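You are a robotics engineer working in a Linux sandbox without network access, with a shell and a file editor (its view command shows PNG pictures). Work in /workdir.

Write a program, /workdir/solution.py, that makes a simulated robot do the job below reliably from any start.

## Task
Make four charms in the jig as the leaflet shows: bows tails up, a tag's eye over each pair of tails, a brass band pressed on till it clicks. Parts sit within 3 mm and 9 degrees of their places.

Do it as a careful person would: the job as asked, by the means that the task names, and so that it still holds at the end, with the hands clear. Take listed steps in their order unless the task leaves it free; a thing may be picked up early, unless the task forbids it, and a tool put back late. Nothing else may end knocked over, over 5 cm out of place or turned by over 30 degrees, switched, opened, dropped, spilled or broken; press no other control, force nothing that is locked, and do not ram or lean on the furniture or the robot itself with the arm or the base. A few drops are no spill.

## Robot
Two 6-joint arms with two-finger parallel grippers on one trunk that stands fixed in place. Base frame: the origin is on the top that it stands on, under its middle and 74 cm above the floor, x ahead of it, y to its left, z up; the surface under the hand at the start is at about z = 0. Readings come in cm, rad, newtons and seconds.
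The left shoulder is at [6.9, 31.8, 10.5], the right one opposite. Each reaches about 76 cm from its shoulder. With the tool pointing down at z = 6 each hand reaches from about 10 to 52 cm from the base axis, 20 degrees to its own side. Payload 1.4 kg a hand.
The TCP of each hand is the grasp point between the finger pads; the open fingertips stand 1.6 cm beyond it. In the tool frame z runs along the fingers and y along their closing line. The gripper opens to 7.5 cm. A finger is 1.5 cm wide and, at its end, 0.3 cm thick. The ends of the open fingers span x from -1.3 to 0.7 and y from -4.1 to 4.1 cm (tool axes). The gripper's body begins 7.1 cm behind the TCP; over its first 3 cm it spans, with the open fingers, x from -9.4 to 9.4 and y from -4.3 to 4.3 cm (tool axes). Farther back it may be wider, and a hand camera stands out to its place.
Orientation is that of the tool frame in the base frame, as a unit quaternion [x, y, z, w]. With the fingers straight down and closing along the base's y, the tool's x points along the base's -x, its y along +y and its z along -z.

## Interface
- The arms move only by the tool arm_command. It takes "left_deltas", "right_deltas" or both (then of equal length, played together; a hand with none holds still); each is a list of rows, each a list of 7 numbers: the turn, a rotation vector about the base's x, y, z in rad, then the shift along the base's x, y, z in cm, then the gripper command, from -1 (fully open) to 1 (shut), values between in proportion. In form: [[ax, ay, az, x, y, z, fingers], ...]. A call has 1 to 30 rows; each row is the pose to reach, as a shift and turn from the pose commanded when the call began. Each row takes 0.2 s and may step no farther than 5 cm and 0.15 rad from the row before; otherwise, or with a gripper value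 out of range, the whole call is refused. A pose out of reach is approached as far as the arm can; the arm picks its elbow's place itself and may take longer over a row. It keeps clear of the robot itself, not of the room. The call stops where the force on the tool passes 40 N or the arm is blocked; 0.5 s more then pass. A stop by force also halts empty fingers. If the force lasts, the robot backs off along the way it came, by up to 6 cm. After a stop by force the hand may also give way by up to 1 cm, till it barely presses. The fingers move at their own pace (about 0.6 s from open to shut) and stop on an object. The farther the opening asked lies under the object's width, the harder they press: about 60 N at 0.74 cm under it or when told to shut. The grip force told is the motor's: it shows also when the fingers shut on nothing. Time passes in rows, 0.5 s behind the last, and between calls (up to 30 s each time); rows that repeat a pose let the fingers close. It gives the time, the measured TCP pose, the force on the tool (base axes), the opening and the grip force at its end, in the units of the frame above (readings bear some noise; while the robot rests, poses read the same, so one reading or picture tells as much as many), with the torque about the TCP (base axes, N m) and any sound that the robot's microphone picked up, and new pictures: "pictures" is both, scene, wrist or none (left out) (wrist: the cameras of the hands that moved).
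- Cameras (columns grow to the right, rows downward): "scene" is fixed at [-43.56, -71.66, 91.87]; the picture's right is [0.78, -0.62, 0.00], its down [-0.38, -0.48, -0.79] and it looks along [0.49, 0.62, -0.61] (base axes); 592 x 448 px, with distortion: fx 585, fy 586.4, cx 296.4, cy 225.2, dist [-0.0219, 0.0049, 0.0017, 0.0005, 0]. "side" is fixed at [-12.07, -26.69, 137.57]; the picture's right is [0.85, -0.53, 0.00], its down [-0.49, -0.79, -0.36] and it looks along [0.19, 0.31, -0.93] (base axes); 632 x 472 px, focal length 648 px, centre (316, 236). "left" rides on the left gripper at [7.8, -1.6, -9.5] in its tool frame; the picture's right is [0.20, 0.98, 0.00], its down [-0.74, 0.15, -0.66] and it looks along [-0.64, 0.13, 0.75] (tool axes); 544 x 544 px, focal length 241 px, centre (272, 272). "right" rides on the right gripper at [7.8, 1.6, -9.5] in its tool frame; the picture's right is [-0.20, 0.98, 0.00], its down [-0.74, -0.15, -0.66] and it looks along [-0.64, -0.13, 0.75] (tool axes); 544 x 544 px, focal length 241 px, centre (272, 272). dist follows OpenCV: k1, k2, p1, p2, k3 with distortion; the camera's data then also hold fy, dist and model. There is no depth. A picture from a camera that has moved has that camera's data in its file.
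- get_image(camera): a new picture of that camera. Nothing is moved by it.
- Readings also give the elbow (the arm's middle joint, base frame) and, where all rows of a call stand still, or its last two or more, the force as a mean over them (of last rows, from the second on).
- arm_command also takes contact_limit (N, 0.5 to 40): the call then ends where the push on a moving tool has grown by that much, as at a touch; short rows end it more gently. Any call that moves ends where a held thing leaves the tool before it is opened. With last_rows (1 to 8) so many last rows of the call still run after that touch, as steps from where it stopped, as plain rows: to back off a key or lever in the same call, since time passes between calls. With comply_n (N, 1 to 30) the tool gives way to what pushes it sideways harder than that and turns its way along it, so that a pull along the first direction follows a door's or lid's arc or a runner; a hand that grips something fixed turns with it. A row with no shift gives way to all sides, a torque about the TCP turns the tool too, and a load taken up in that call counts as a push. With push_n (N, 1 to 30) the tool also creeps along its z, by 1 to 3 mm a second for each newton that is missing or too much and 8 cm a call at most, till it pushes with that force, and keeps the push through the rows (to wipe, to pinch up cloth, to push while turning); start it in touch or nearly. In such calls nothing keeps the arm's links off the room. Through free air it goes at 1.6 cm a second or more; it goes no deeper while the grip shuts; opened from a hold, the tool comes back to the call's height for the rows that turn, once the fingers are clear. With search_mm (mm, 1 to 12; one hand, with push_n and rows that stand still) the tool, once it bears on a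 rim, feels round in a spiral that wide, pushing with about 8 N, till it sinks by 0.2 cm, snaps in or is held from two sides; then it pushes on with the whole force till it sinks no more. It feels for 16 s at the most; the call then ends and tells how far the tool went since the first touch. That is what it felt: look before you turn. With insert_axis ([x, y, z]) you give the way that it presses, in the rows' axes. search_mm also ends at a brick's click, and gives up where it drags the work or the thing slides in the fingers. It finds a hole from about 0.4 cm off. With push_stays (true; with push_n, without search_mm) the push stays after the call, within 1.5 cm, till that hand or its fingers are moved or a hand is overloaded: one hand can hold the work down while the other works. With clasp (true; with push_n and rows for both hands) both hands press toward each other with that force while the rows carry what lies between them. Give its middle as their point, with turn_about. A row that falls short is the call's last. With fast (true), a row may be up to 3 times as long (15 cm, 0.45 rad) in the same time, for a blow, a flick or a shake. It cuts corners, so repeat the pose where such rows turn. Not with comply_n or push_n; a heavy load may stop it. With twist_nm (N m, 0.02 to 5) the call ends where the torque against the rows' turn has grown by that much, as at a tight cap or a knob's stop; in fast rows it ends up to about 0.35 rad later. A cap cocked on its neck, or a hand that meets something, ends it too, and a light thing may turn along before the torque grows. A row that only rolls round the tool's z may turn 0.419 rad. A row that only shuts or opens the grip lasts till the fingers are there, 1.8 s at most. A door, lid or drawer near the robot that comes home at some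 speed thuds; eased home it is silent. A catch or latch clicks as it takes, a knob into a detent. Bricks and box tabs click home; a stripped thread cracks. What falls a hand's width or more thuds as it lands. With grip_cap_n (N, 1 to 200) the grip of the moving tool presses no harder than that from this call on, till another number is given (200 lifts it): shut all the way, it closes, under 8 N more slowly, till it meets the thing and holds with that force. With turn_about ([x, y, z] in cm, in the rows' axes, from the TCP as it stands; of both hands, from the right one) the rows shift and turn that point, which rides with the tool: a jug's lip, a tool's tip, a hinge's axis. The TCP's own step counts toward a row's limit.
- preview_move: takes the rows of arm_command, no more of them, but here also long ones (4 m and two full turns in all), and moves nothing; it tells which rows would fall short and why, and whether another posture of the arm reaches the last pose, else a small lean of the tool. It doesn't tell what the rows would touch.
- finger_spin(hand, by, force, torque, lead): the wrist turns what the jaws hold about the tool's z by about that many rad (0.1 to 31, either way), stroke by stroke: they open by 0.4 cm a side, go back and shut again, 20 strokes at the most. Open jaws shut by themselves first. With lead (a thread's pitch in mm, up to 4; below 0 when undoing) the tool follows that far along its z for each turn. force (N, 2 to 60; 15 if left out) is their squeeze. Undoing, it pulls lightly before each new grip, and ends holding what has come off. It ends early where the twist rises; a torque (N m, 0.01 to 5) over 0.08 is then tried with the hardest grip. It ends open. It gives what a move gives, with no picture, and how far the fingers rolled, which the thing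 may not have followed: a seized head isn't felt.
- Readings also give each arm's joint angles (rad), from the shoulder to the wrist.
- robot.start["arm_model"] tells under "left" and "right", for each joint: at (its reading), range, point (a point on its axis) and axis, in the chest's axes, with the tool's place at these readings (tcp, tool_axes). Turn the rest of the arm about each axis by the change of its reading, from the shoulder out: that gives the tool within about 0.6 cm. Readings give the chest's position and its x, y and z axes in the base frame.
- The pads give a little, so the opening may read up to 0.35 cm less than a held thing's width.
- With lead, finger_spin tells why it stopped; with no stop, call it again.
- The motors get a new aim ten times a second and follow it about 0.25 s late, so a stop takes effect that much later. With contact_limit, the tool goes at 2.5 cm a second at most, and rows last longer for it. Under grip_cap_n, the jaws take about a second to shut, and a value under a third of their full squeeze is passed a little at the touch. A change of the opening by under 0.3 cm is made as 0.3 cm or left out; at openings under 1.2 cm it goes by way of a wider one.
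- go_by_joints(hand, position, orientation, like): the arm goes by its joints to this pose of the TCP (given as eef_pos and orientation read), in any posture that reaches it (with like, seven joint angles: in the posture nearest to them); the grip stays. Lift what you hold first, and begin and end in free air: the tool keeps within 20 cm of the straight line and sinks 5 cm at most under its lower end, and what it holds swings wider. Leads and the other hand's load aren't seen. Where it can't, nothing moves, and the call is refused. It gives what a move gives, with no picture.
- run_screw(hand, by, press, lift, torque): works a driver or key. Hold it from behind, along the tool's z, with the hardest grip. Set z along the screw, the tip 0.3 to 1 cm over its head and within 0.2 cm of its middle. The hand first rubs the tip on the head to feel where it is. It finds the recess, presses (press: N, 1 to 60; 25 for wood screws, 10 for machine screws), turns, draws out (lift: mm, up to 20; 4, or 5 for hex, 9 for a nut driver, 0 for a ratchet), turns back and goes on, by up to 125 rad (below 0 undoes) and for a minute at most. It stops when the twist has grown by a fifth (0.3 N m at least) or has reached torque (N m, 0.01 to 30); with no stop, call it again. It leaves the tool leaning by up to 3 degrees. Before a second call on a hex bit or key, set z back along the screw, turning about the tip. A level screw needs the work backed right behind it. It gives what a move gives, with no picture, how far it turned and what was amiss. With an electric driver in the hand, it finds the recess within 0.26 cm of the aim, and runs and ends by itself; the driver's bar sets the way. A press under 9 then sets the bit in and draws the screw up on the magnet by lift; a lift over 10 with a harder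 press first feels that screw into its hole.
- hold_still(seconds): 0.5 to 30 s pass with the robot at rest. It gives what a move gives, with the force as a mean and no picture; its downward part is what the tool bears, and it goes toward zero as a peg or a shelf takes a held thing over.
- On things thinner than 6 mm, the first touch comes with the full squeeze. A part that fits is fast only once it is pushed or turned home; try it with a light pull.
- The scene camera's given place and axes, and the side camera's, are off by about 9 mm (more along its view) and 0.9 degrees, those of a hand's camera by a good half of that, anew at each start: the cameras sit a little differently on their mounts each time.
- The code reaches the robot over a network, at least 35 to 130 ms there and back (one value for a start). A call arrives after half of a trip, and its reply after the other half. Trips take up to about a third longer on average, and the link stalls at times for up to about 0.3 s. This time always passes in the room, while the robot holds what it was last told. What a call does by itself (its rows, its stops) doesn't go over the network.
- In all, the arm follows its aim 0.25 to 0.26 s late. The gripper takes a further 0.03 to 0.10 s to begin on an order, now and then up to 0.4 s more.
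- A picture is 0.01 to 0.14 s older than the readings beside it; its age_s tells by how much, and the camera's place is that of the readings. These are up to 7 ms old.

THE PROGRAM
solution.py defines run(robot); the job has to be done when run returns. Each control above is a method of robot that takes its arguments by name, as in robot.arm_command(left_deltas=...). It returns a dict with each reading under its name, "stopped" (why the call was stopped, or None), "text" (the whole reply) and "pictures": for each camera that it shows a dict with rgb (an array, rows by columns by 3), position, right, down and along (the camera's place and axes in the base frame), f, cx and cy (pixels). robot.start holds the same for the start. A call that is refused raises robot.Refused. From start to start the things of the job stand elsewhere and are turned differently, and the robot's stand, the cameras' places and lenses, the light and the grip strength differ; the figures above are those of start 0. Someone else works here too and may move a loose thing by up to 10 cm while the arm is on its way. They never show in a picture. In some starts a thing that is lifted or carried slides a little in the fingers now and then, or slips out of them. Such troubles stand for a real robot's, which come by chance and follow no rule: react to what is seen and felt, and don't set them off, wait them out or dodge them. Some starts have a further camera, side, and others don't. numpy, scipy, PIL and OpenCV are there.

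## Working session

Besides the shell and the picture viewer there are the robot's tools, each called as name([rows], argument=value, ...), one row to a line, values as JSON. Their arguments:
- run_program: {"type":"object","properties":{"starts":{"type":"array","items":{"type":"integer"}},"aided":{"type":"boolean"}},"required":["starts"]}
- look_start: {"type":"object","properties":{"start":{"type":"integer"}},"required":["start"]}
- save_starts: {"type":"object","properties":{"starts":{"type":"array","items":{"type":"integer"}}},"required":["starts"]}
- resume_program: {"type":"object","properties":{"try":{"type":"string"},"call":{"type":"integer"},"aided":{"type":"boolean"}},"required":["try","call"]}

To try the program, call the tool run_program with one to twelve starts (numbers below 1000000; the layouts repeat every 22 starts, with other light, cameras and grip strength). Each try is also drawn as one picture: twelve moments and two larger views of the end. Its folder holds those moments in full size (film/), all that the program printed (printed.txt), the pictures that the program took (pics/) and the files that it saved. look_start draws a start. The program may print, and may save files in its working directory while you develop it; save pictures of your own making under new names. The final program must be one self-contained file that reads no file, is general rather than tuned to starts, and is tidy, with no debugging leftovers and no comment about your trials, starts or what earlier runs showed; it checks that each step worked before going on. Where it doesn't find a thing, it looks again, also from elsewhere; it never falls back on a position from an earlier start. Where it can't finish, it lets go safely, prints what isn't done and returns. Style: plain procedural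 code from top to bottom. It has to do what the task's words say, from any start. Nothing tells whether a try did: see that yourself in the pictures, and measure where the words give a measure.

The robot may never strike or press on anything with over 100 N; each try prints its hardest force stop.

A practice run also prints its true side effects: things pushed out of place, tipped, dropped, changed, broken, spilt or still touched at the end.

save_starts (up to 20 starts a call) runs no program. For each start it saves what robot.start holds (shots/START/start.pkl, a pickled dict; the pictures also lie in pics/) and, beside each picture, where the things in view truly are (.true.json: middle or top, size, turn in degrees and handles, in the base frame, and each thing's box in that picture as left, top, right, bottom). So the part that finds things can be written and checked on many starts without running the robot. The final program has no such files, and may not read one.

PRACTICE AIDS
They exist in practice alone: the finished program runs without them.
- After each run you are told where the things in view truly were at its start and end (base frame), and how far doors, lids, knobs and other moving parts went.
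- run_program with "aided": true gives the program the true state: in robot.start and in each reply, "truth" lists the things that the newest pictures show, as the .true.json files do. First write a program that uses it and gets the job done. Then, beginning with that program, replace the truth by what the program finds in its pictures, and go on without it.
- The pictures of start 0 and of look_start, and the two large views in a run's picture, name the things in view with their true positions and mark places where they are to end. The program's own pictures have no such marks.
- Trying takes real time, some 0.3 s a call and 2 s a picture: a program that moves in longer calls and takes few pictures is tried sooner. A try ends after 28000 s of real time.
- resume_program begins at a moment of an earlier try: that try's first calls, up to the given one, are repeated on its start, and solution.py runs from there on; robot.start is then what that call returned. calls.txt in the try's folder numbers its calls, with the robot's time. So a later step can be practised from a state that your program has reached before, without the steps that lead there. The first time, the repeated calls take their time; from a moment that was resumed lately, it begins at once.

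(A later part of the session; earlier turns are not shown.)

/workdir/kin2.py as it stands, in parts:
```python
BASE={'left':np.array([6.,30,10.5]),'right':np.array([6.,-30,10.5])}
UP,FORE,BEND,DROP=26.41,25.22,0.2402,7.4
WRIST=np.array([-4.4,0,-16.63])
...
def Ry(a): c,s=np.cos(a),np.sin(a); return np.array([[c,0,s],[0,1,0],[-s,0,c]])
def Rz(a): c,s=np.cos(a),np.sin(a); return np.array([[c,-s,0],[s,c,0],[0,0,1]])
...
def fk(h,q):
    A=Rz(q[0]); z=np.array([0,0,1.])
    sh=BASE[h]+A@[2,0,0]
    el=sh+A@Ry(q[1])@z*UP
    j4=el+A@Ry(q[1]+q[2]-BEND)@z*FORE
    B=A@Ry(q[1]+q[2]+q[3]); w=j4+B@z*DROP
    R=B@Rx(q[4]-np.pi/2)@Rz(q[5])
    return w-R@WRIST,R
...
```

```bash
mkdir -p /workdir/src /workdir/old && cd /workdir && mv ba0.py ba2.py kin.py e1.py e2.py e3.py old/ && cat > src/a_arm.py <<'E'
"""Makes four bow charms in the jig: bow, tag, brass band, in the leaflet's order.

Lengths are in cm and angles in rad; a pose is a 4 x 4 matrix. The hand cameras
match the edges of known shapes, and one Kalman filter turns these matches into
the places of the things and the errors of the arms' joints.
"""
import cv2
import numpy as np
from scipy.spatial.transform import Rotation

HANDS = ('left', 'right')
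SIDE = {'left': 1, 'right': -1}
DEG = np.pi / 180
EYE = np.eye(4)
inv = np.linalg.inv
norm = np.linalg.norm

world = {}      # the robot, its last reply and the filter's covariance
arms = {}       # per hand: readings, command, joint errors, camera mount
things = {}     # per thing: kind, pose, and the hand that holds it, if any


# ---------------------------------------------------------------- poses

def shift(x=0.0, y=0.0, z=0.0):
    T = np.eye(4)
    T[:3, 3] = x, y, z
    return T


def turn(axis, angle):
    i, j = {'x': (1, 2), 'y': (2, 0), 'z': (0, 1)}[axis]
    T = np.eye(4)
    T[i, i] = T[j, j] = np.cos(angle)
    T[j, i] = np.sin(angle)
    T[i, j] = -T[j, i]
    return T


def to_pose(v):
    """The pose with rotation vector v[:3] and position v[3:]."""
    T = shift(*v[3:])
    T[:3, :3] = cv2.Rodrigues(np.array(v[:3], float))[0]
    return T


def to_vector(T):
    return np.r_[Rotation.from_matrix(T[:3, :3]).as_rotvec(), T[:3, 3]]


def apply(T, points):
    return np.asarray(points, float) @ T[:3, :3].T + T[:3, 3]


def yaw_of(T):
    return np.arctan2(-T[0, 1], T[1, 1])


def downward(yaw=0.0, lean=0.0):
    """Fingers down; at yaw 0 the camera is on the robot's side, and lean > 0 lowers it."""
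    return turn('z', yaw) @ turn('y', np.pi - lean)


# ---------------------------------------------------------------- arms

UPPER, FORE, BEND, DROP = 26.41, 25.22, 0.2402, 7.4
WRIST = np.array([-4.4, 0, -16.63])
LIMITS = np.array([[-2.5, 2.5], [-1.536, 2.059], [0.035, 3.054],
                   [-1.536, 1.536], [0.035, 3.107], [-2.059, 2.059]])


def base_of(hand):
    return np.array([6.0, 30.0 * SIDE[hand], 10.5])


def links(hand, q):
    """The frames of the shoulder, the elbow, the forearm's end and the tool."""
    shoulder = shift(*base_of(hand)) @ turn('z', q[0]) @ shift(x=2)
    elbow = shoulder @ turn('y', q[1]) @ shift(z=UPPER)
    end = elbow @ turn('y', q[2] - BEND) @ shift(z=FORE)
    wrist = end @ turn('y', q[3] + BEND) @ shift(z=DROP)
    tool = wrist @ turn('x', q[4] - np.pi / 2) @ turn('z', q[5]) @ shift(*-WRIST)
    return shoulder, elbow, end, tool


def forward(hand, q):
    return links(hand, q)[3]


def joints(hand, T):
    """The joint angles for a tool pose; out of reach, those of the stretched arm."""
    w = apply(T, WRIST) - base_of(hand)
    swing = np.arctan2(w[1], w[0])
    M = turn('z', -swing) @ T
    pitch = np.arctan2(M[0, 2], M[2, 2]) % (2 * np.pi)
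    r = np.hypot(w[0], w[1]) - 2 - DROP * np.sin(pitch)
    z = w[2] - DROP * np.cos(pitch)
    fold = np.arccos(np.clip((r * r + z * z - UPPER ** 2 - FORE ** 2) / (2 * UPPER * FORE), -1, 1))
    lift = np.arctan2(r, z) - np.arctan2(FORE * np.sin(fold), UPPER + FORE * np.cos(fold))
    return np.array([swing, lift, fold + BEND, pitch - lift - fold - BEND,
                     np.arccos(np.clip(M[1, 2], -1, 1)), np.arctan2(M[1, 0], M[1, 1])])


def grip_for(gap):
    return float(np.clip(1 - gap / 3.76, -1, 1))


def take_readings(reply):
    world['reply'] = reply
    for hand in HANDS:
        read = shift(*reply[hand + '_eef_pos'])
        read[:3, :3] = Rotation.from_quat(reply[hand + '_orientation']).as_matrix()
        arms[hand].update(read=read, q=joints(hand, read), gap=reply[hand + '_finger_gap'],
                          force=np.array(reply[hand + '_contact_force']))


def play(paths, **options):
    """Sends each hand in paths through its list of poses, given in the motors' terms."""
    count = max(len(path) for path in paths.values())
    for first in range(0, count, 30):
        last = min(first + 30, count)
        rows = {}
        for hand, path in paths.items():
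            arm = arms[hand]
            part = [path[min(k, len(path) - 1)] for k in range(first, last)]
            rows[hand + '_deltas'] = [[*map(float, to_vector(T @ inv(arm['aim']))[:3]),
                                       *map(float, (T - arm['aim'])[:3, 3]), arm['grip']] for T in part]
            arm['aim'] = part[-1]
        wanted = {k: v for k, v in options.items() if k != 'pictures' or last == count}
        reply = world['robot'].arm_command(**rows, **wanted)
        take_readings(reply)
        if reply['stopped']:
            for hand in paths:
                arms[hand]['aim'] = arms[hand]['read']
            break
    return reply


def joint_path(hand, stops, pace=1.0):
    """Rows that take the arm through these joint angles, easing in and out."""
    q = [joints(hand, arms[hand]['aim']), *stops]
    q = np.vstack([np.linspace(a, b, 25) for a, b in zip(q, q[1:])])
    poses = [forward(hand, row) for row in q]
    steps = [to_vector(inv(a) @ b) for a, b in zip(poses, poses[1:])]
    way = np.cumsum([0] + [max(norm(s[:3]) / 0.145, norm(s[3:]) / 4.8, 1e-9) / pace for s in steps])
    count = int(np.ceil(way[-1])) + 1
    speed = np.minimum(1, np.minimum(np.arange(count) + 0.5, np.arange(count)[::-1] + 0.5))
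    marks = np.cumsum(speed) / speed.sum() * way[-1]
    return [forward(hand, [np.interp(m, way, column) for column in q.T]) for m in marks]


def line_path(hand, goal, step=2.0):
    """Rows that take the command straight to goal."""
    aim = arms[hand]['aim']
    v = to_vector(inv(aim) @ goal)
    count = int(np.ceil(max(norm(v[:3]) / 0.1, norm(v[3:]) / step, 1e-9)))
    return [aim @ to_pose(v * (k + 1) / count) for k in range(count)]


def polar(hand, swing, radius, height, lean=0.0):
    """The joint angles of a pose that faces away from the arm's base."""
    T = shift(*base_of(hand)[:2], height) @ turn('z', swing) @ shift(x=radius) @ downward(0, lean)
    return joints(hand, T)
E
cat > dev.py <<'E'


# ---- development recorder
import pickle as _pickle, time as _time, traceback as _tb
_run = run
class _Rec:
    def __init__(s, robot):
        s._r = robot; s.start = robot.start; s.Refused = robot.Refused; s.log = []; s._put('start', {}, robot.start)
    def _put(s, name, kw, r):
        d = dict(r)
        d['pictures'] = {k: {a: (cv2.imencode('.png', b[..., ::-1], [cv2.IMWRITE_PNG_COMPRESSION, 1])[1].tobytes() if a == 'rgb' else b) for a, b in p.items()} for k, p in (r.get('pictures') or {}).items()}
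        s.log.append((name, kw, d))
    def __getattr__(s, name):
        f = getattr(s._r, name)
        def g(**kw):
            r = f(**kw); s._put(name, kw, r); world['n'] = len(s.log) - 1; return r
        return g
def run(robot):
    rec = _Rec(robot); t0 = _time.time()
    try: _run(rec)
    except Exception: print(_tb.format_exc())
    print('calls', len(rec.log), 'pics', sum(len(d['pictures']) for _, _, d in rec.log), 'real', round(_time.time() - t0), 'cpu', round(_time.process_time()))
    _pickle.dump(rec.log, open('log.pkl', 'wb'))
E
cat > x1.py <<'E'


def run(robot):
    world['robot'] = robot
    for h in HANDS: arms[h] = {'grip': -1.0}
    take_readings(robot.start)
    for h in HANDS: arms[h]['aim'] = arms[h]['read']
    play({h: joint_path(h, [polar(h, arms[h]['q'][0], 20, 16)]) for h in HANDS})
    for k, swing in enumerate((-67, -22, 22, 67)):
        for ring in ((20, 16, 0), (27, 22, 28 * DEG))[::1 - 2 * (k % 2)]:
            r = play({h: joint_path(h, [polar(h, (swing + 7 * SIDE[h]) * DEG, *ring)]) for h in HANDS}, pictures='wrist')
            if r['stopped'] or 'reach' in r['text'] or 'meet' in r['text']: print(r['text'])
    play({h: joint_path(h, [polar(h, 95 * SIDE[h] * DEG, 18, 15)]) for h in HANDS}, pictures='both')
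E
cat src/a_arm.py x1.py dev.py > solution.py && python3 - <<'E'
import sys; sys.path.insert(0,'/workdir')
from solution import *
exec(open('kin2.py').read().replace('UP,FORE,BEND,DROP','UP,FORE,BEND,DROP'))
q=np.array([.3,.2,1.5,.9,1.2,.5]); T=forward('left',q); print(T, fk('left',q), joints('left',T)); print(downward(.3,.2)); print(Rz(.3)@Ry(-.2)@np.diag([-1.,1,-1]), yaw_of(downward(.3,.2)))
E
```

```text
[[-9.36010228e-01 -5.85943008e-03  3.51924027e-01  4.22468902e+01]
 [ 1.78192089e-01  8.54368778e-01  4.88161418e-01  4.95782416e+01]
 [-3.03533248e-01  5.19634158e-01 -7.98653810e-01  1.82190052e+01]
 [ 0.00000000e+00  0.00000000e+00  0.00000000e+00  1.00000000e+00]] (array([42.24689017, 49.57824164, 18.21900525]), array([[-0.93601023, -0.00585943,  0.35192403],
       [ 0.17819209,  0.85436878,  0.48816142],
       [-0.30353325,  0.51963416, -0.79865381]])) [0.3 0.2 1.5 0.9 1.2 0.5]
[[-0.93629336 -0.29552021  0.18979606  0.        ]
 [-0.28962948  0.95533649  0.0587108   0.        ]
 [-0.19866933  0.         -0.98006658  0.        ]
 [ 0.          0.          0.          1.        ]]
[[-0.93629336 -0.29552021  0.18979606]
 [-0.28962948  0.95533649  0.0587108 ]
 [-0.19866933  0.         -0.98006658]] 0.3
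```

run_program(starts=[0,1,2,3,4,5,6,7,8,9,10,11], aided=true)

```text
start 0: the program ran to its end; ended at 24 s after 10 calls; force stops 0; side effects: none; picture: runs/007_start0/film.png
truly, at the start (base frame, cm): stiff-tailed bow middle [15.5, 41.3, 2.8], turned -50.0 degrees; blank tag middle [17.6, -4.5, 2.0], turned -32.0 degrees; stiff-tailed bow middle [20.0, 35.8, 2.8], turned -50.0 degrees; blank tag middle [15.3, -8.3, 2.0], turned -32.0 degrees; stiff-tailed bow middle [20.4, 45.4, 2.8], turned -50.0 degrees; blank tag middle [12.9, -12.0, 2.0], turned -32.0 degrees; stiff-tailed bow middle [25.0, 39.9, 2.8], turned -50.0 degrees; blank tag middle [10.6, -15.7, 2.0], turned -32.0 degrees; brass crimp band middle [33.8, -7.3, 0.5], turned 39.0 degrees; brass crimp band middle [26.2, -7.4, 1.3], turned -97.0 degrees; brass crimp band middle [39.4, 14.2, 0.5], turned 19.0 degrees; brass crimp band middle [37.3, 3.7, 0.5], turned 178.0 degrees; bow holder middle [20.2, 40.6, 0.8], turned -50.0 degrees; box of crimp bands middle [63.6, -29.0, 4.0], turned -96.0 degrees; tag rest middle [16.7, -11.7, 0.9], turned -122.0 degrees
truly, at the end (base frame, cm): stiff-tailed bow middle [15.5, 41.3, 2.8], turned -50.0 degrees; blank tag middle [17.6, -4.5, 2.0], turned -32.0 degrees; stiff-tailed bow middle [20.0, 35.8, 2.8], turned -50.0 degrees; blank tag middle [15.3, -8.3, 2.0], turned -32.0 degrees; stiff-tailed bow middle [20.4, 45.4, 2.8], turned -50.0 degrees; blank tag middle [12.9, -12.0, 2.0], turned -32.0 degrees; stiff-tailed bow middle [25.0, 39.9, 2.8], turned -50.0 degrees; blank tag middle [10.6, -15.7, 2.0], turned -32.0 degrees; brass crimp band middle [39.4, 14.2, 0.5], turned 19.0 degrees; bow holder middle [20.2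, 40.6, 0.8], turned -50.0 degrees; tag rest middle [16.7, -11.7, 0.9], turned -122.0 degrees; tape measure middle [13.6, -87.2, 0.9], turned -90.0 degrees
calls 11 pics 23 real 95 cpu 1

start 1: the program ran to its end; ended at 22 s after 10 calls; force stops 0; side effects: none; picture: runs/007_start1/film.png
truly, at the start (base frame, cm): stiff-tailed bow middle [13.5, 44.7, 2.8], turned -74.0 degrees; blank tag middle [19.8, -11.0, 2.0], turned 17.0 degrees; stiff-tailed bow middle [15.4, 37.8, 2.8], turned -74.0 degrees; blank tag middle [21.1, -15.2, 2.0], turned 17.0 degrees; stiff-tailed bow middle [19.6, 46.5, 2.8], turned -74.0 degrees; blank tag middle [22.5, -19.4, 2.0], turned 17.0 degrees; stiff-tailed bow middle [21.6, 39.5, 2.8], turned -74.0 degrees; blank tag middle [23.8, -23.6, 2.0], turned 17.0 degrees; brass crimp band middle [39.2, -9.4, 0.5], turned -51.0 degrees; brass crimp band middle [34.7, 10.6, 0.5], turned 48.0 degrees; brass crimp band middle [33.3, 15.7, 0.5], turned -9.0 degrees; leaflet middle [52.3, 21.0, 13.3], turned -84.0 degrees; tag rest middle [24.7, -16.4, 0.9], turned -73.0 degrees; box of crimp bands middle [63.6, -29.0, 4.0], turned -96.0 degrees; bow holder middle [17.5, 42.1, 0.8], turned -74.0 degrees; red cord cone middle [63.6, 57.0, 8.4], turned -90.0 degrees
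truly, at the end (base frame, cm): stiff-tailed bow middle [13.5, 44.7, 2.8], turned -74.0 degrees; blank tag middle [19.8, -11.0, 2.0], turned 17.0 degrees; stiff-tailed bow middle [15.4, 37.8, 2.8], turned -74.0 degrees; blank tag middle [21.1, -15.2, 2.0], turned 17.0 degrees; stiff-tailed bow middle [19.6, 46.5, 2.8], turned -74.0 degrees; blank tag middle [22.5, -19.4, 2.0], turned 17.0 degrees; stiff-tailed bow middle [21.6, 39.5, 2.8], turned -74.0 degrees; blank tag middle [23.8, -23.6, 2.0], turned 17.0 degrees; bow holder middle [17.5, 42.1, 0.8], turned -74.0 degrees; tag rest middle [24.7, -16.4, 0.9], turned -73.0 degrees
calls 11 pics 23 real 90 cpu 1

start 2: the program ran to its end; ended at 22 s after 10 calls; force stops 0; side effects: none; picture: runs/007_start2/film.png
truly, at the start (base frame, cm): stiff-tailed bow middle [29.5, 57.1, 2.8], turned -78.0 degrees; blank tag middle [30.2, 10.1, 2.0], turned 2.0 degrees; stiff-tailed bow middle [31.0, 50.0, 2.8], turned -78.0 degrees; blank tag middle [30.4, 5.7, 2.0], turned 2.0 degrees; stiff-tailed bow middle [35.7, 58.4, 2.8], turned -78.0 degrees; blank tag middle [30.6, 1.3, 2.0], turned 2.0 degrees; stiff-tailed bow middle [37.2, 51.4, 2.8], turned -78.0 degrees; blank tag middle [30.7, -3.1, 2.0], turned 2.0 degrees; brass crimp band middle [15.9, 21.1, 1.3], turned -2.0 degrees; brass crimp band middle [27.6, 38.3, 0.5], turned 91.0 degrees; brass crimp band middle [26.8, 22.4, 0.5], turned -112.0 degrees; brass crimp band middle [30.0, 24.7, 0.5], turned 18.0 degrees; leaflet middle [52.2, 30.2, 13.3], turned -90.0 degrees; box of crimp bands middle [58.6, -19.0, 4.0], turned -96.0 degrees; bow holder middle [33.3, 54.2, 0.8], turned -78.0 degrees; tag rest middle [33.5, 3.6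, 0.9], turned -88.0 degrees
truly, at the end (base frame, cm): stiff-tailed bow middle [29.5, 57.1, 2.8], turned -78.0 degrees; blank tag middle [30.2, 10.1, 2.0], turned 2.0 degrees; stiff-tailed bow middle [31.0, 50.0, 2.8], turned -78.0 degrees; blank tag middle [30.4, 5.7, 2.0], turned 2.0 degrees; stiff-tailed bow middle [35.7, 58.4, 2.8], turned -78.0 degrees; blank tag middle [30.6, 1.3, 2.0], turned 2.0 degrees; stiff-tailed bow middle [37.2, 51.4, 2.8], turned -78.0 degrees; blank tag middle [30.7, -3.1, 2.0], turned 2.0 degrees; brass crimp band middle [15.9, 21.1, 1.3], turned -2.0 degrees; brass crimp band middle [27.6, 38.3, 0.5], turned 91.0 degrees; brass crimp band middle [26.8, 22.4, 0.5], turned -112.0 degrees; brass crimp band middle [30.0, 24.7, 0.5], turned 18.0 degrees; tape measure middle [8.6, -77.2, 0.9], turned -90.0 degrees; bow holder middle [33.3, 54.2, 0.8], turned -78.0 degrees; dish middle [22.1, -76.0, 1.3], turned 0.0 degrees
calls 11 pics 23 real 78 cpu 1

start 3: the program ran to its end; ended at 19 s after 10 calls; force stops 1, the hardest at 40 N; side effects: none; picture: runs/007_start3/film.png
truly, at the start (base frame, cm): stiff-tailed bow middle [13.7, 6.8, 2.8], turned -122.0 degrees; blank tag middle [17.1, -37.3, 2.0], turned 0.0 degrees; stiff-tailed bow middle [9.8, 0.7, 2.8], turned -122.0 degrees; blank tag middle [17.2, -41.7, 2.0], turned 0.0 degrees; stiff-tailed bow middle [19.1, 3.4, 2.8], turned -122.0 degrees; blank tag middle [17.2, -46.1, 2.0], turned 0.0 degrees; stiff-tailed bow middle [15.2, -2.7, 2.8], turned -122.0 degrees; blank tag middle [17.2, -50.5, 2.0], turned 0.0 degrees; brass crimp band middle [33.5, -54.0, 0.5], turned -3.0 degrees; brass crimp band middle [16.1, -12.9, 0.5], turned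 -177.0 degrees; brass crimp band middle [33.7, -43.6, 0.5], turned -175.0 degrees; brass crimp band middle [32.4, -22.6, 0.5], turned 178.0 degrees; tag rest middle [20.2, -43.8, 0.9], turned -90.0 degrees; red cord cone middle [63.6, 27.0, 8.4], turned -90.0 degrees; bow holder middle [14.5, 2.0, 0.8], turned -122.0 degrees; leaflet middle [49.7, -9.2, 13.3], turned -102.0 degrees
truly, at the end (base frame, cm): stiff-tailed bow middle [13.7, 6.8, 2.8], turned -122.0 degrees; blank tag middle [17.1, -37.3, 2.0], turned 0.0 degrees; stiff-tailed bow middle [9.8, 0.7, 2.8], turned -122.0 degrees; blank tag middle [17.2, -41.7, 2.0], turned 0.0 degrees; stiff-tailed bow middle [19.1, 3.4, 2.8], turned -122.0 degrees; blank tag middle [17.2, -46.1, 2.0], turned 0.0 degrees; stiff-tailed bow middle [15.2, -2.7, 2.8], turned -122.0 degrees; blank tag middle [17.2, -50.5, 2.0], turned 0.0 degrees; brass crimp band middle [33.5, -54.0, 0.5], turned -3.0 degrees; brass crimp band middle [16.1, -12.9, 0.5], turned -177.0 degrees; brass crimp band middle [33.7, -43.6, 0.5], turned -175.0 degrees; brass crimp band middle [32.4, -22.6, 0.5], turned 178.0 degrees; leaflet middle [49.7, -9.2, 13.3], turned -102.0 degrees; bow holder middle [14.5, 2.0, 0.8], turned -122.0 degrees; tag rest middle [20.2, -43.8, 0.9], turned -90.0 degrees; red cord cone middle [63.6, 27.0, 8.4], turned -90.0 degrees
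time: 15.6
left_eef_pos: [27.59, 39.84, 21.59]
left_orientation: [-0.22, 0.949, -0.072, 0.215]
left_contact_force: [5.0, -4.7, 2.1]
left_torque: [0.08, -0.11, -0.04]
left_finger_gap: 7.5
left_finger_force: 0.0
left_joint angles: [-0.611, -0.244, 0.0, 1.689, 1.337, 1.281, -0.103]
left_elbow: [2.41, 27.52, 36.11]
right_eef_pos: [28.6, -15.35, 22.04]
right_orientation: [-0.275, 0.93, 0.07, 0.232]
right_contact_force: [1.3, 1.5, 2.1]
right_torque: [-0.02, 0.01, -0.07]
right_finger_gap: 7.5
right_finger_force: 0.2
right_joint angles: [0.572, -0.23, 0.0, 1.67, 1.211, 1.567, -0.002]
right_elbow: [2.6, -32.19, 36.19]
left joints allow a turn about the tool's z of: [2.094, -2.269]
right joints allow a turn about the tool's z of: [2.094, -2.094]
the left forearm leant on something, up to 57 N
chest position: [-0.01, -0.0, 10.5]
chest axes: [[1.0, 0.0002, 0.0], [-0.0002, 1.0, 0.0001], [0.0, -0.0001, 1.0]]
hardest press of base, trunk or arm so far: 56 N
stops so far: 1, the hardest at 40 N
stopped in row 5 (left hand): the force on the tool passed its limit at 40 N (the readings are from after the stop); the commanded pose is now the measured one
time: 17.2
left_eef_pos: [27.6, 39.67, 21.67]
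left_orientation: [-0.222, 0.948, -0.076, 0.215]
left_contact_force: [4.6, -5.7, -1.1]
left_torque: [0.02, 0.08, -0.03]
left_finger_gap: 7.5
left_finger_force: 0.2
left_joint angles: [-0.611, -0.246, 0.0, 1.691, 1.339, 1.272, -0.098]
left_elbow: [2.41, 27.52, 36.11]
right_eef_pos: [22.97, -12.94, 18.64]
right_orientation: [-0.379, 0.916, 0.056, 0.122]
right_contact_force: [-1.0, -0.6, -2.5]
right_torque: [-0.01, 0.04, 0.03]
right_finger_gap: 7.5
right_finger_force: 0.0
right_joint angles: [0.78, -0.171, 0.0, 1.723, 1.321, 1.56, -0.002]
right_elbow: [4.19, -31.71, 36.51]
left joints allow a turn about the tool's z of: [2.094, -2.269]
right joints allow a turn about the tool's z of: [2.094, -2.094]
the left forearm leant on something, up to 47 N
chest position: [-0.02, 0.01, 10.5]
chest axes: [[1.0, 0.0004, 0.0], [-0.0004, 1.0, 0.0001], [0.0, -0.0001, 1.0]]
hardest press of base, trunk or arm so far: 56 N
stops so far: 2, the hardest at 40 N
stopped in row 5 (left hand): the arm was blocked (forearm on something outside); the commanded pose is now the measured one
calls 11 pics 23 real 81 cpu 1

start 4: the program ran to its end; ended at 18 s after 10 calls; force stops 1, the hardest at 40 N; side effects: none; picture: runs/007_start4/film.png
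truly, at the start (base frame, cm): stiff-tailed bow middle [27.0, 17.6, 2.8], turned -82.0 degrees; blank tag middle [22.1, -40.2, 2.0], turned -12.0 degrees; stiff-tailed bow middle [28.1, 10.5, 2.8], turned -82.0 degrees; blank tag middle [21.1, -44.5, 2.0], turned -12.0 degrees; stiff-tailed bow middle [33.4, 18.5, 2.8], turned -82.0 degrees; blank tag middle [20.2, -48.8, 2.0], turned -12.0 degrees; stiff-tailed bow middle [34.4, 11.4, 2.8], turned -82.0 degrees; blank tag middle [19.2, -53.1, 2.0], turned -12.0 degrees; brass crimp band middle [36.7, -22.6, 0.5], turned -96.0 degrees; brass crimp band middle [31.8, -25.1, 0.5], turned -37.0 degrees; brass crimp band middle [28.6, -33.3, 0.5], turned 101.0 degrees; brass crimp band middle [31.6, -21.0, 0.5], turned 78.0 degrees; bow holder middle [30.7, 14.5, 0.8], turned -82.0 degrees; red cord cone middle [63.6, 27.0, 8.4], turned -90.0 degrees; tag rest middle [23.6, -47.3, 0.9], turned -102.0 degrees; leaflet middle [53.9, -4.0, 13.3], turned -76.0 degrees
truly, at the end (base frame, cm): stiff-tailed bow middle [27.0, 17.6, 2.8], turned -82.0 degrees; blank tag middle [22.1, -40.2, 2.0], turned -12.0 degrees; stiff-tailed bow middle [28.1, 10.5, 2.8], turned -82.0 degrees; blank tag middle [21.1, -44.5, 2.0], turned -12.0 degrees; stiff-tailed bow middle [33.4, 18.5, 2.8], turned -82.0 degrees; blank tag middle [20.2, -48.8, 2.0], turned -12.0 degrees; stiff-tailed bow middle [34.4, 11.4, 2.8], turned -82.0 degrees; blank tag middle [19.2, -53.1, 2.0], turned -12.0 degrees; brass crimp band middle [36.7, -22.6, 0.5], turned -96.0 degrees; brass crimp band middle [31.8, -25.1, 0.5], turned -37.0 degrees; brass crimp band middle [28.6, -33.3, 0.5], turned 101.0 degrees; brass crimp band middle [31.6, -21.0,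 0.5], turned 78.0 degrees; leaflet middle [53.9, -4.0, 13.3], turned -76.0 degrees; bow holder middle [30.7, 14.5, 0.8], turned -82.0 degrees; tag rest middle [23.6, -47.3, 0.9], turned -102.0 degrees; red cord cone middle [63.6, 27.0, 8.4], turned -90.0 degrees
time: 14.7
left_eef_pos: [28.31, 40.06, 21.99]
left_orientation: [-0.22, 0.945, -0.071, 0.231]
left_contact_force: [0.8, -2.4, -0.8]
left_torque: [-0.05, 0.03, -0.03]
left_finger_gap: 7.49
left_finger_force: 0.1
left_joint angles: [-0.607, -0.243, 0.0, 1.681, 1.311, 1.274, -0.091]
left_elbow: [2.39, 27.5, 36.11]
right_eef_pos: [29.46, -16.48, 21.91]
right_orientation: [-0.249, 0.938, 0.064, 0.232]
right_contact_force: [-0.2, 0.1, 0.0]
right_torque: [0.01, 0.01, 0.0]
right_finger_gap: 7.49
right_finger_force: 0.0
right_joint angles: [0.518, -0.225, 0.0, 1.674, 1.206, 1.566, 0.0]
right_elbow: [2.61, -31.89, 36.18]
left joints allow a turn about the tool's z of: [2.094, -2.269]
right joints allow a turn about the tool's z of: [2.094, -2.094]
the left forearm leant on something, up to 24 N
chest position: [-0.01, 0.01, 10.5]
chest axes: [[1.0, 0.0002, 0.0], [-0.0002, 1.0, 0.0], [0.0, 0.0, 1.0]]
stops so far: 1
stopped in row 5 (left hand): the arm was blocked (forearm on something outside); the commanded pose is now the measured one
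time: 16.4
left_eef_pos: [28.21, 40.17, 21.98]
left_orientation: [-0.224, 0.945, -0.069, 0.229]
left_contact_force: [0.4, -5.8, -0.2]
left_torque: [-0.09, 0.06, 0.05]
left_finger_gap: 7.49
left_finger_force: 0.0
left_joint angles: [-0.611, -0.243, 0.0, 1.681, 1.312, 1.278, -0.087]
left_elbow: [2.39, 27.5, 36.11]
right_eef_pos: [23.36, -13.45, 18.51]
right_orientation: [-0.369, 0.921, 0.051, 0.118]
right_contact_force: [-2.8, -2.9, -4.7]
right_torque: [0.07, 0.0, 0.06]
right_finger_gap: 7.49
right_finger_force: 0.0
right_joint angles: [0.756, -0.166, 0.0, 1.724, 1.325, 1.564, -0.005]
right_elbow: [4.31, -31.61, 36.48]
left joints allow a turn about the tool's z of: [2.094, -2.269]
right joints allow a turn about the tool's z of: [2.094, -2.094]
the left forearm leant on something, up to 46 N
chest position: [-0.01, 0.02, 10.5]
chest axes: [[1.0, 0.0005, 0.0], [-0.0005, 1.0, 0.0001], [0.0, -0.0001, 1.0]]
hardest press of base, trunk or arm so far: 45 N
stops so far: 2, the hardest at 40 N
stopped in row 5 (left hand): the force on the tool passed its limit at 40 N (the readings are from after the stop); the commanded pose is now the measured one
calls 11 pics 23 real 71 cpu 1

start 5: the program ran to its end; ended at 22 s after 10 calls; force stops 0; side effects: none; picture: runs/007_start5/film.png
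truly, at the start (base frame, cm): stiff-tailed bow middle [24.5, 36.1, 2.8], turned -65.0 degrees; blank tag middle [22.7, -18.8, 2.0], turned -21.0 degrees; stiff-tailed bow middle [27.5, 29.6, 2.8], turned -65.0 degrees; blank tag middle [21.1, -22.9, 2.0], turned -21.0 degrees; stiff-tailed bow middle [30.3, 38.8, 2.8], turned -65.0 degrees; blank tag middle [19.6, -27.0, 2.0], turned -21.0 degrees; stiff-tailed bow middle [33.3, 32.2, 2.8], turned -65.0 degrees; blank tag middle [18.0, -31.1, 2.0], turned -21.0 degrees; brass crimp band middle [51.5, -23.9, 0.5], turned 145.0 degrees; brass crimp band middle [36.9, -24.6, 0.5], turned 9.0 degrees; bow holder middle [28.9, 34.2, 0.8], turned -65.0 degrees; tag rest middle [23.2, -26.0, 0.9], turned -111.0 degrees; leaflet middle [52.3, 6.4, 13.3], turned -98.0 degrees; box of crimp bands middle [63.6, -39.0, 4.0], turned -96.0 degrees; red cord cone middle [63.6, 47.0, 8.4], turned -90.0 degrees
truly, at the end (base frame, cm): stiff-tailed bow middle [24.5, 36.1, 2.8], turned -65.0 degrees; blank tag middle [22.7, -18.8, 2.0], turned -21.0 degrees; stiff-tailed bow middle [27.5, 29.6, 2.8], turned -65.0 degrees; blank tag middle [21.1, -22.9, 2.0], turned -21.0 degrees; stiff-tailed bow middle [30.3, 38.8, 2.8], turned -65.0 degrees; blank tag middle [19.6, -27.0, 2.0], turned -21.0 degrees; stiff-tailed bow middle [33.3, 32.2, 2.8], turned -65.0 degrees; blank tag middle [18.0, -31.1, 2.0], turned -21.0 degrees; brass crimp band middle [34.3, 10.1, 0.5], turned -177.0 degrees; tag rest middle [23.2, -26.0, 0.9], turned -111.0 degrees; bow holder middle [28.9, 34.2, 0.8], turned -65.0 degrees
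calls 11 pics 23 real 93 cpu 1

start 6: the program ran to its end; ended at 18 s after 10 calls; force stops 2, the hardest at 42 N; side effects: none; picture: runs/007_start6/film.png
truly, at the start (base frame, cm): stiff-tailed bow middle [19.3, 14.3, 2.8], turned -77.0 degrees; blank tag middle [16.8, -39.2, 2.0], turned -20.0 degrees; stiff-tailed bow middle [20.8, 7.3, 2.8], turned -77.0 degrees; blank tag middle [15.4, -43.4, 2.0], turned -20.0 degrees; stiff-tailed bow middle [25.5, 15.7, 2.8], turned -77.0 degrees; blank tag middle [13.9, -47.5, 2.0], turned -20.0 degrees; stiff-tailed bow middle [27.1, 8.7, 2.8], turned -77.0 degrees; blank tag middle [12.4, -51.6, 2.0], turned -20.0 degrees; brass crimp band middle [17.8, -64.0, 0.5], turned 11.0 degrees; brass crimp band middle [39.2, -43.9, 0.5], turned -9.0 degrees; brass crimp band middle [33.2, -16.5, 0.5], turned -9.0 degrees; brass crimp band middle [33.2, -19.7, 0.5], turned 120.0 degrees; leaflet middle [57.1, -14.0, 13.3], turned -96.0 degrees; red cord cone middle [63.6, 27.0, 8.4], turned -90.0 degrees; bow holder middle [23.2, 11.5, 0.8], turned -77.0 degrees; tag rest middle [17.4, -46.4, 0.9], turned -110.0 degrees
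truly, at the end (base frame, cm): stiff-tailed bow middle [19.3, 14.3, 2.8], turned -77.0 degrees; blank tag middle [16.8, -39.2, 2.0], turned -20.0 degrees; stiff-tailed bow middle [20.8, 7.3, 2.8], turned -77.0 degrees; blank tag middle [15.4, -43.4, 2.0], turned -20.0 degrees; stiff-tailed bow middle [25.5, 15.7, 2.8], turned -77.0 degrees; blank tag middle [13.9, -47.5, 2.0], turned -20.0 degrees; stiff-tailed bow middle [27.1, 8.7, 2.8], turned -77.0 degrees; blank tag middle [12.4, -51.6, 2.0], turned -20.0 degrees; brass crimp band middle [17.8, -64.0, 0.5], turned 11.0 degrees; brass crimp band middle [39.2, -43.9, 0.5], turned -9.0 degrees; brass crimp band middle [33.2, -16.5, 0.5], turned -9.0 degrees; brass crimp band middle [33.2, -19.7, 0.5], turned 120.0 degrees; leaflet middle [57.1, -14.0, 13.3], turned -96.0 degrees; tag rest middle [17.4, -46.4, 0.9], turned -110.0 degrees; bow holder middle [23.2, 11.5, 0.8], turned -77.0 degrees; red cord cone middle [63.6, 27.0, 8.4], turned -90.0 degrees
time: 14.9
left_eef_pos: [28.5, 40.15, 22.67]
left_orientation: [-0.202, 0.941, -0.098, 0.254]
left_contact_force: [0.6, -0.4, -1.2]
left_torque: [-0.02, 0.03, -0.04]
left_finger_gap: 7.1
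left_finger_force: 0.1
left_joint angles: [-0.654, -0.243, 0.0, 1.67, 1.314, 1.182, -0.152]
left_elbow: [2.49, 27.42, 36.1]
right_eef_pos: [28.81, -15.87, 21.87]
right_orientation: [-0.266, 0.934, 0.07, 0.228]
right_contact_force: [-0.4, 0.5, 0.1]
right_torque: [0.02, 0.02, -0.02]
right_finger_gap: 7.5
right_finger_force: 0.0
right_joint angles: [0.546, -0.229, 0.0, 1.676, 1.215, 1.559, -0.005]
right_elbow: [2.6, -32.0, 36.21]
left joints allow a turn about the tool's z of: [2.094, -2.269]
right joints allow a turn about the tool's z of: [2.094, -2.094]
the left forearm leant on something, up to 14 N
chest position: [-0.01, 0.02, 10.51]
chest axes: [[1.0, 0.0003, 0.0], [-0.0003, 1.0, 0.0], [0.0, 0.0, 1.0]]
stops so far: 1, the hardest at 42 N
stopped in row 5 (left hand): the force on the tool passed its limit at 42 N (the readings are from after the stop); the commanded pose is now the measured one
time: 16.6
left_eef_pos: [28.38, 40.23, 22.73]
left_orientation: [-0.207, 0.94, -0.097, 0.254]
left_contact_force: [0.5, -4.9, -1.8]
left_torque: [-0.06, 0.11, 0.07]
left_finger_gap: 7.48
left_finger_force: 0.1
left_joint angles: [-0.66, -0.243, 0.0, 1.667, 1.318, 1.183, -0.147]
left_elbow: [2.49, 27.42, 36.1]
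right_eef_pos: [21.7, -12.95, 17.9]
right_orientation: [-0.398, 0.911, 0.042, 0.096]
right_contact_force: [0.5, 2.1, 0.9]
right_torque: [0.02, 0.03, -0.02]
right_finger_gap: 7.5
right_finger_force: 0.0
right_joint angles: [0.826, -0.157, 0.0, 1.738, 1.351, 1.573, 0.003]
right_elbow: [4.6, -31.49, 36.6]
left joints allow a turn about the tool's z of: [2.094, -2.269]
right joints allow a turn about the tool's z of: [2.094, -2.094]
the left forearm leant on something, up to 45 N
chest position: [-0.01, 0.03, 10.51]
chest axes: [[1.0, 0.0007, 0.0], [-0.0007, 1.0, 0.0001], [0.0, -0.0001, 1.0]]
hardest press of base, trunk or arm so far: 45 N
stops so far: 2, the hardest at 42 N
stopped in row 5 (left hand): the force on the tool passed its limit at 40 N (the readings are from after the stop); the commanded pose is now the measured one
calls 11 pics 23 real 81 cpu 1

start 7: the program ran to its end; ended at 19 s after 10 calls; force stops 0; side effects: none; picture: runs/007_start7/film.png
truly, at the start (base frame, cm): stiff-tailed bow middle [24.2, 30.9, 2.8], turned -123.0 degrees; blank tag middle [25.4, -29.9, 2.0], turned -23.0 degrees; stiff-tailed bow middle [20.3, 24.8, 2.8], turned -123.0 degrees; blank tag middle [23.7, -34.0, 2.0], turned -23.0 degrees; stiff-tailed bow middle [29.6, 27.4, 2.8], turned -123.0 degrees; blank tag middle [21.9, -38.0, 2.0], turned -23.0 degrees; stiff-tailed bow middle [25.7, 21.3, 2.8], turned -123.0 degrees; blank tag middle [20.2, -42.1, 2.0], turned -23.0 degrees; brass crimp band middle [32.6, -16.9, 0.5], turned 128.0 degrees; brass crimp band middle [9.0, -0.6, 0.5], turned 5.0 degrees; brass crimp band middle [27.1, -22.9, 0.5], turned -92.0 degrees; brass crimp band middle [41.4, -49.4, 0.5], turned 38.0 degrees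; leaflet middle [49.9, -9.9, 13.3], turned -94.0 degrees; bow holder middle [25.0, 26.1, 0.8], turned -123.0 degrees; tag rest middle [25.6, -37.2, 0.9], turned -113.0 degrees; red cord cone middle [63.6, 37.0, 8.4], turned -90.0 degrees
truly, at the end (base frame, cm): stiff-tailed bow middle [24.2, 30.9, 2.8], turned -123.0 degrees; blank tag middle [25.4, -29.9, 2.0], turned -23.0 degrees; stiff-tailed bow middle [20.3, 24.8, 2.8], turned -123.0 degrees; blank tag middle [23.7, -34.0, 2.0], turned -23.0 degrees; stiff-tailed bow middle [29.6, 27.4, 2.8], turned -123.0 degrees; blank tag middle [21.9, -38.0, 2.0], turned -23.0 degrees; stiff-tailed bow middle [25.7, 21.3, 2.8], turned -123.0 degrees; blank tag middle [20.2, -42.1, 2.0], turned -23.0 degrees; brass crimp band middle [32.6, -16.9, 0.5], turned 128.0 degrees; brass crimp band middle [9.0, -0.6, 0.5], turned 5.0 degrees; brass crimp band middle [27.1, -22.9, 0.5], turned -92.0 degrees; brass crimp band middle [41.4, -49.4, 0.5], turned 38.0 degrees; leaflet middle [49.9, -9.9, 13.3], turned -94.0 degrees; tag rest middle [25.6, -37.2, 0.9], turned -113.0 degrees; bow holder middle [25.0, 26.1, 0.8], turned -123.0 degrees
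time: 17.5
left_eef_pos: [13.98, 49.77, 21.16]
left_orientation: [-0.579, 0.803, 0.045, 0.135]
left_contact_force: [0.1, -1.9, -0.6]
left_torque: [-0.1, 0.0, 0.06]
left_finger_gap: 7.49
left_finger_force: 0.1
left_joint angles: [-1.255, -0.246, 0.0, 1.679, 1.436, 1.485, 0.007]
left_elbow: [4.6, 25.79, 36.1]
right_eef_pos: [18.15, -8.92, 18.97]
right_orientation: [-0.493, 0.858, 0.073, 0.124]
right_contact_force: [0.0, -0.4, -0.3]
right_torque: [-0.03, 0.0, 0.03]
right_finger_gap: 7.49
right_finger_force: 0.1
right_joint angles: [1.047, -0.175, 0.0, 1.714, 1.312, 1.567, 0.002]
right_elbow: [4.7, -32.32, 36.51]
left joints allow a turn about the tool's z of: [2.269, -2.269]
right joints allow a turn about the tool's z of: [2.094, -2.094]
the left forearm leant on something, up to 11 N
chest position: [-0.01, 0.01, 10.49]
chest axes: [[1.0, 0.0, 0.0], [0.0, 1.0, 0.0], [0.0, 0.0, 1.0]]
stops so far: 1
stopped in row 4 (left hand): the arm was blocked (forearm on something outside); the commanded pose is now the measured one
calls 11 pics 23 real 86 cpu 1

start 8: the program ran to its end; ended at 22 s after 10 calls; force stops 0; side effects: none; picture: runs/007_start8/film.png
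truly, at the start (base frame, cm): stiff-tailed bow middle [26.9, 47.4, 2.8], turned -116.0 degrees; blank tag middle [12.3, -5.7, 2.0], turned 3.0 degrees; stiff-tailed bow middle [23.8, 40.9, 2.8], turned -116.0 degrees; blank tag middle [12.6, -10.1, 2.0], turned 3.0 degrees; stiff-tailed bow middle [32.7, 44.7, 2.8], turned -116.0 degrees; blank tag middle [12.8, -14.5, 2.0], turned 3.0 degrees; stiff-tailed bow middle [29.6, 38.2, 2.8], turned -116.0 degrees; blank tag middle [13.0, -18.9, 2.0], turned 3.0 degrees; brass crimp band middle [35.7, 5.5, 0.5], turned 36.0 degrees; brass crimp band middle [35.3, 23.6, 0.5], turned -177.0 degrees; brass crimp band middle [33.2, -2.2, 0.5], turned -171.0 degrees; brass crimp band middle [36.0, -18.5, 0.5], turned 76.0 degrees; bow holder middle [28.2, 42.8, 0.8], turned -116.0 degrees; box of crimp bands middle [63.6, -29.0, 4.0], turned -96.0 degrees; leaflet middle [56.3, 7.4, 13.3], turned -104.0 degrees; tag rest middle [15.7, -12.1, 0.9], turned -87.0 degrees
truly, at the end (base frame, cm): stiff-tailed bow middle [26.9, 47.4, 2.8], turned -116.0 degrees; blank tag middle [12.3, -5.7, 2.0], turned 3.0 degrees; stiff-tailed bow middle [23.8, 40.9, 2.8], turned -116.0 degrees; blank tag middle [12.6, -10.1, 2.0], turned 3.0 degrees; stiff-tailed bow middle [32.7, 44.7, 2.8], turned -116.0 degrees; blank tag middle [12.8, -14.5, 2.0], turned 3.0 degrees; stiff-tailed bow middle [29.6, 38.2, 2.8], turned -116.0 degrees; blank tag middle [13.0, -18.9, 2.0], turned 3.0 degrees; brass crimp band middle [35.7, 5.5, 0.5], turned 36.0 degrees; brass crimp band middle [35.3, 23.6, 0.5], turned -177.0 degrees; brass crimp band middle [36.0, -18.5, 0.5], turned 76.0 degrees; bow holder middle [28.2, 42.8, 0.8], turned -116.0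 degrees; tag rest middle [15.7, -12.1, 0.9], turned -87.0 degrees
calls 11 pics 23 real 89 cpu 1

start 9: the program ran to its end; ended at 23 s after 10 calls; force stops 0; side effects: none; picture: runs/007_start9/film.png
truly, at the start (base frame, cm): stiff-tailed bow middle [18.4, 44.8, 2.8], turned -56.0 degrees; blank tag middle [12.6, -8.6, 2.0], turned 3.0 degrees; stiff-tailed bow middle [22.4, 38.8, 2.8], turned -56.0 degrees; blank tag middle [12.8, -13.0, 2.0], turned 3.0 degrees; stiff-tailed bow middle [23.7, 48.3, 2.8], turned -56.0 degrees; blank tag middle [13.1, -17.4, 2.0], turned 3.0 degrees; stiff-tailed bow middle [27.7, 42.4, 2.8], turned -56.0 degrees; blank tag middle [13.3, -21.8, 2.0], turned 3.0 degrees; brass crimp band middle [5.1, -14.2, 0.5], turned 91.0 degrees; brass crimp band middle [11.8, 16.1, 0.5], turned 12.0 degrees; brass crimp band middle [29.4, 16.6, 0.5], turned -149.0 degrees; brass crimp band middle [36.5, -23.0, 0.5], turned 30.0 degrees; bow holder middle [23.0, 43.6, 0.8], turned -56.0 degrees; box of crimp bands middle [58.6, -29.0, 4.0], turned -96.0 degrees; leaflet middle [44.1, 2.7, 13.3], turned -97.0 degrees; tag rest middle [16.0, -15.0, 0.9], turned -87.0 degrees
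truly, at the end (base frame, cm): stiff-tailed bow middle [18.4, 44.8, 2.8], turned -56.0 degrees; blank tag middle [12.6, -8.6, 2.0], turned 3.0 degrees; stiff-tailed bow middle [22.4, 38.8, 2.8], turned -56.0 degrees; blank tag middle [12.8, -13.0, 2.0], turned 3.0 degrees; stiff-tailed bow middle [23.7, 48.3, 2.8], turned -56.0 degrees; blank tag middle [13.1, -17.4, 2.0], turned 3.0 degrees; stiff-tailed bow middle [27.7, 42.4, 2.8], turned -56.0 degrees; blank tag middle [13.3, -21.8, 2.0], turned 3.0 degrees; brass crimp band middle [5.1, -14.2, 0.5], turned 91.0 degrees; brass crimp band middle [11.8, 16.1, 0.5], turned 12.0 degrees; brass crimp band middle [29.4, 16.6, 0.5], turned -149.0 degrees; brass crimp band middle [36.5, -23.0, 0.5], turned 30.0 degrees; bow holder middle [23.0, 43.6, 0.8], turned -56.0 degrees; tag rest middle [16.0, -15.0, 0.9], turned -87.0 degrees; tape measure middle [8.6, -87.2, 0.9], turned -90.0 degrees; dish middle [22.1, -86.0, 1.3], turned 0.0 degrees
calls 11 pics 23 real 96 cpu 1

start 10: the program ran to its end; ended at 22 s after 10 calls; force stops 0; side effects: none; picture: runs/007_start10/film.png
truly, at the start (base frame, cm): stiff-tailed bow middle [7.6, 59.5, 2.8], turned -68.0 degrees; blank tag middle [10.4, 1.4, 2.0], turned 2.0 degrees; stiff-tailed bow middle [10.3, 52.8, 2.8], turned -68.0 degrees; blank tag middle [10.5, -3.0, 2.0], turned 2.0 degrees; stiff-tailed bow middle [13.5, 61.9, 2.8], turned -68.0 degrees; blank tag middle [10.7, -7.4, 2.0], turned 2.0 degrees; stiff-tailed bow middle [16.2, 55.2, 2.8], turned -68.0 degrees; blank tag middle [10.8, -11.8, 2.0], turned 2.0 degrees; brass crimp band middle [26.5, -18.7, 0.5], turned 49.0 degrees; brass crimp band middle [28.6, 4.3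, 0.5], turned 0.0 degrees; brass crimp band middle [22.2, 7.7, 0.5], turned -84.0 degrees; brass crimp band middle [18.8, -20.6, 0.5], turned -126.0 degrees; leaflet middle [45.3, 18.9, 13.3], turned -86.0 degrees; box of crimp bands middle [53.6, -19.0, 4.0], turned -96.0 degrees; bow holder middle [11.9, 57.3, 0.8], turned -68.0 degrees; tag rest middle [13.6, -5.1, 0.9], turned -88.0 degrees
truly, at the end (base frame, cm): stiff-tailed bow middle [7.6, 59.5, 2.8], turned -68.0 degrees; blank tag middle [10.4, 1.4, 2.0], turned 2.0 degrees; stiff-tailed bow middle [10.3, 52.8, 2.8], turned -68.0 degrees; blank tag middle [10.5, -3.0, 2.0], turned 2.0 degrees; stiff-tailed bow middle [13.5, 61.9, 2.8], turned -68.0 degrees; blank tag middle [10.7, -7.4, 2.0], turned 2.0 degrees; stiff-tailed bow middle [16.2, 55.2, 2.8], turned -68.0 degrees; blank tag middle [10.8, -11.8, 2.0], turned 2.0 degrees; brass crimp band middle [26.5, -18.7, 0.5], turned 49.0 degrees; brass crimp band middle [28.6, 4.3, 0.5], turned 0.0 degrees; brass crimp band middle [22.2, 7.7, 0.5], turned -84.0 degrees; brass crimp band middle [18.8, -20.6, 0.5], turned -126.0 degrees; bow holder middle [11.9, 57.3, 0.8], turned -68.0 degrees; tape measure middle [3.6, -77.2, 0.9], turned -90.0 degrees; dish middle [17.1, -76.0, 1.3], turned 0.0 degrees
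calls 11 pics 23 real 83 cpu 1

start 11: the program ran to its end; ended at 19 s after 10 calls; force stops 0; side effects: none; picture: runs/007_start11/film.png
truly, at the start (base frame, cm): stiff-tailed bow middle [12.8, 8.8, 2.8], turned -61.0 degrees; blank tag middle [29.9, -38.0, 2.0], turned 1.0 degrees; stiff-tailed bow middle [16.3, 2.6, 2.8], turned -61.0 degrees; blank tag middle [30.0, -42.4, 2.0], turned 1.0 degrees; stiff-tailed bow middle [18.4, 12.0, 2.8], turned -61.0 degrees; blank tag middle [30.1, -46.8, 2.0], turned 1.0 degrees; stiff-tailed bow middle [21.9, 5.7, 2.8], turned -61.0 degrees; blank tag middle [30.3, -51.2, 2.0], turned 1.0 degrees; brass crimp band middle [36.2, -31.3, 0.5], turned 132.0 degrees; brass crimp band middle [14.2, -9.8, 0.5], turned 106.0 degrees; brass crimp band middle [33.3, -26.5, 0.5], turned 125.0 degrees; brass crimp band middle [28.9, -24.7, 1.3], turned 66.0 degrees; leaflet middle [51.7, -7.1, 13.3], turned -98.0 degrees; red cord cone middle [63.6, 27.0, 8.4], turned -90.0 degrees; tag rest middle [33.1, -44.5, 0.9], turned -89.0 degrees; bow holder middle [17.4, 7.3, 0.8], turned -61.0 degrees
truly, at the end (base frame, cm): stiff-tailed bow middle [12.8, 8.8, 2.8], turned -61.0 degrees; blank tag middle [29.9, -38.0, 2.0], turned 1.0 degrees; stiff-tailed bow middle [16.3, 2.6, 2.8], turned -61.0 degrees; blank tag middle [30.0, -42.4, 2.0], turned 1.0 degrees; stiff-tailed bow middle [18.4, 12.0, 2.8], turned -61.0 degrees; blank tag middle [30.1, -46.8, 2.0], turned 1.0 degrees; stiff-tailed bow middle [21.9, 5.7, 2.8], turned -61.0 degrees; blank tag middle [30.3, -51.2, 2.0], turned 1.0 degrees; brass crimp band middle [36.2, -31.3, 0.5], turned 132.0 degrees; brass crimp band middle [14.2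, -9.8, 0.5], turned 106.0 degrees; brass crimp band middle [33.3, -26.5, 0.5], turned 125.0 degrees; brass crimp band middle [28.9, -24.7, 1.3], turned 66.0 degrees; leaflet middle [51.7, -7.1, 13.3], turned -98.0 degrees; tag rest middle [33.1, -44.5, 0.9], turned -89.0 degrees; bow holder middle [17.4, 7.3, 0.8], turned -61.0 degrees; red cord cone middle [63.6, 27.0, 8.4], turned -90.0 degrees
time: 15.8
left_eef_pos: [28.08, 40.14, 21.6]
left_orientation: [-0.212, 0.951, -0.059, 0.219]
left_contact_force: [-0.2, -2.8, -0.9]
left_torque: [-0.08, -0.04, -0.03]
left_finger_gap: 7.49
left_finger_force: 0.1
left_joint angles: [-0.592, -0.237, 0.0, 1.686, 1.316, 1.307, -0.101]
left_elbow: [2.5, 27.7, 36.21]
right_eef_pos: [29.65, -17.05, 21.87]
right_orientation: [-0.24, 0.941, 0.061, 0.231]
right_contact_force: [-1.6, -0.7, -1.5]
right_torque: [0.0, 0.0, 0.03]
right_finger_gap: 7.49
right_finger_force: 0.1
right_joint angles: [0.497, -0.227, 0.0, 1.674, 1.21, 1.566, 0.0]
right_elbow: [2.6, -31.9, 36.2]
left joints allow a turn about the tool's z of: [2.094, -2.269]
right joints allow a turn about the tool's z of: [2.094, -2.094]
the left forearm leant on something, up to 25 N
chest position: [0.0, -0.01, 10.5]
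chest axes: [[1.0, 0.0001, 0.0], [-0.0001, 1.0, 0.0], [0.0, 0.0, 1.0]]
stops so far: 1
stopped in row 4 (left hand): the arm was blocked (hand on something outside); the commanded pose is now the measured one
time: 17.4
left_eef_pos: [28.0, 40.23, 21.59]
left_orientation: [-0.218, 0.949, -0.059, 0.219]
left_contact_force: [3.9, -9.1, -1.1]
left_torque: [0.0, 0.08, 0.05]
left_finger_gap: 7.49
left_finger_force: 0.1
left_joint angles: [-0.599, -0.237, 0.0, 1.684, 1.318, 1.306, -0.098]
left_elbow: [2.5, 27.57, 36.21]
right_eef_pos: [24.91, -14.25, 19.15]
right_orientation: [-0.335, 0.93, 0.054, 0.143]
right_contact_force: [1.5, 3.3, 2.7]
right_torque: [0.0, -0.02, -0.03]
right_finger_gap: 7.49
right_finger_force: 0.0
right_joint angles: [0.691, -0.18, 0.0, 1.714, 1.3, 1.566, 0.0]
right_elbow: [3.9, -31.7, 36.49]
left joints allow a turn about the tool's z of: [2.094, -2.269]
right joints allow a turn about the tool's z of: [2.094, -2.094]
the left forearm leant on something, up to 45 N
chest position: [-0.01, 0.01, 10.5]
chest axes: [[1.0, 0.0006, 0.0], [-0.0006, 1.0, 0.0001], [0.0, -0.0001, 1.0]]
hardest press of base, trunk or arm so far: 45 N
stops so far: 2
stopped in row 5 (left hand): the arm was blocked (forearm on something outside); the commanded pose is now the measured one
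calls 11 pics 23 real 91 cpu 1
```

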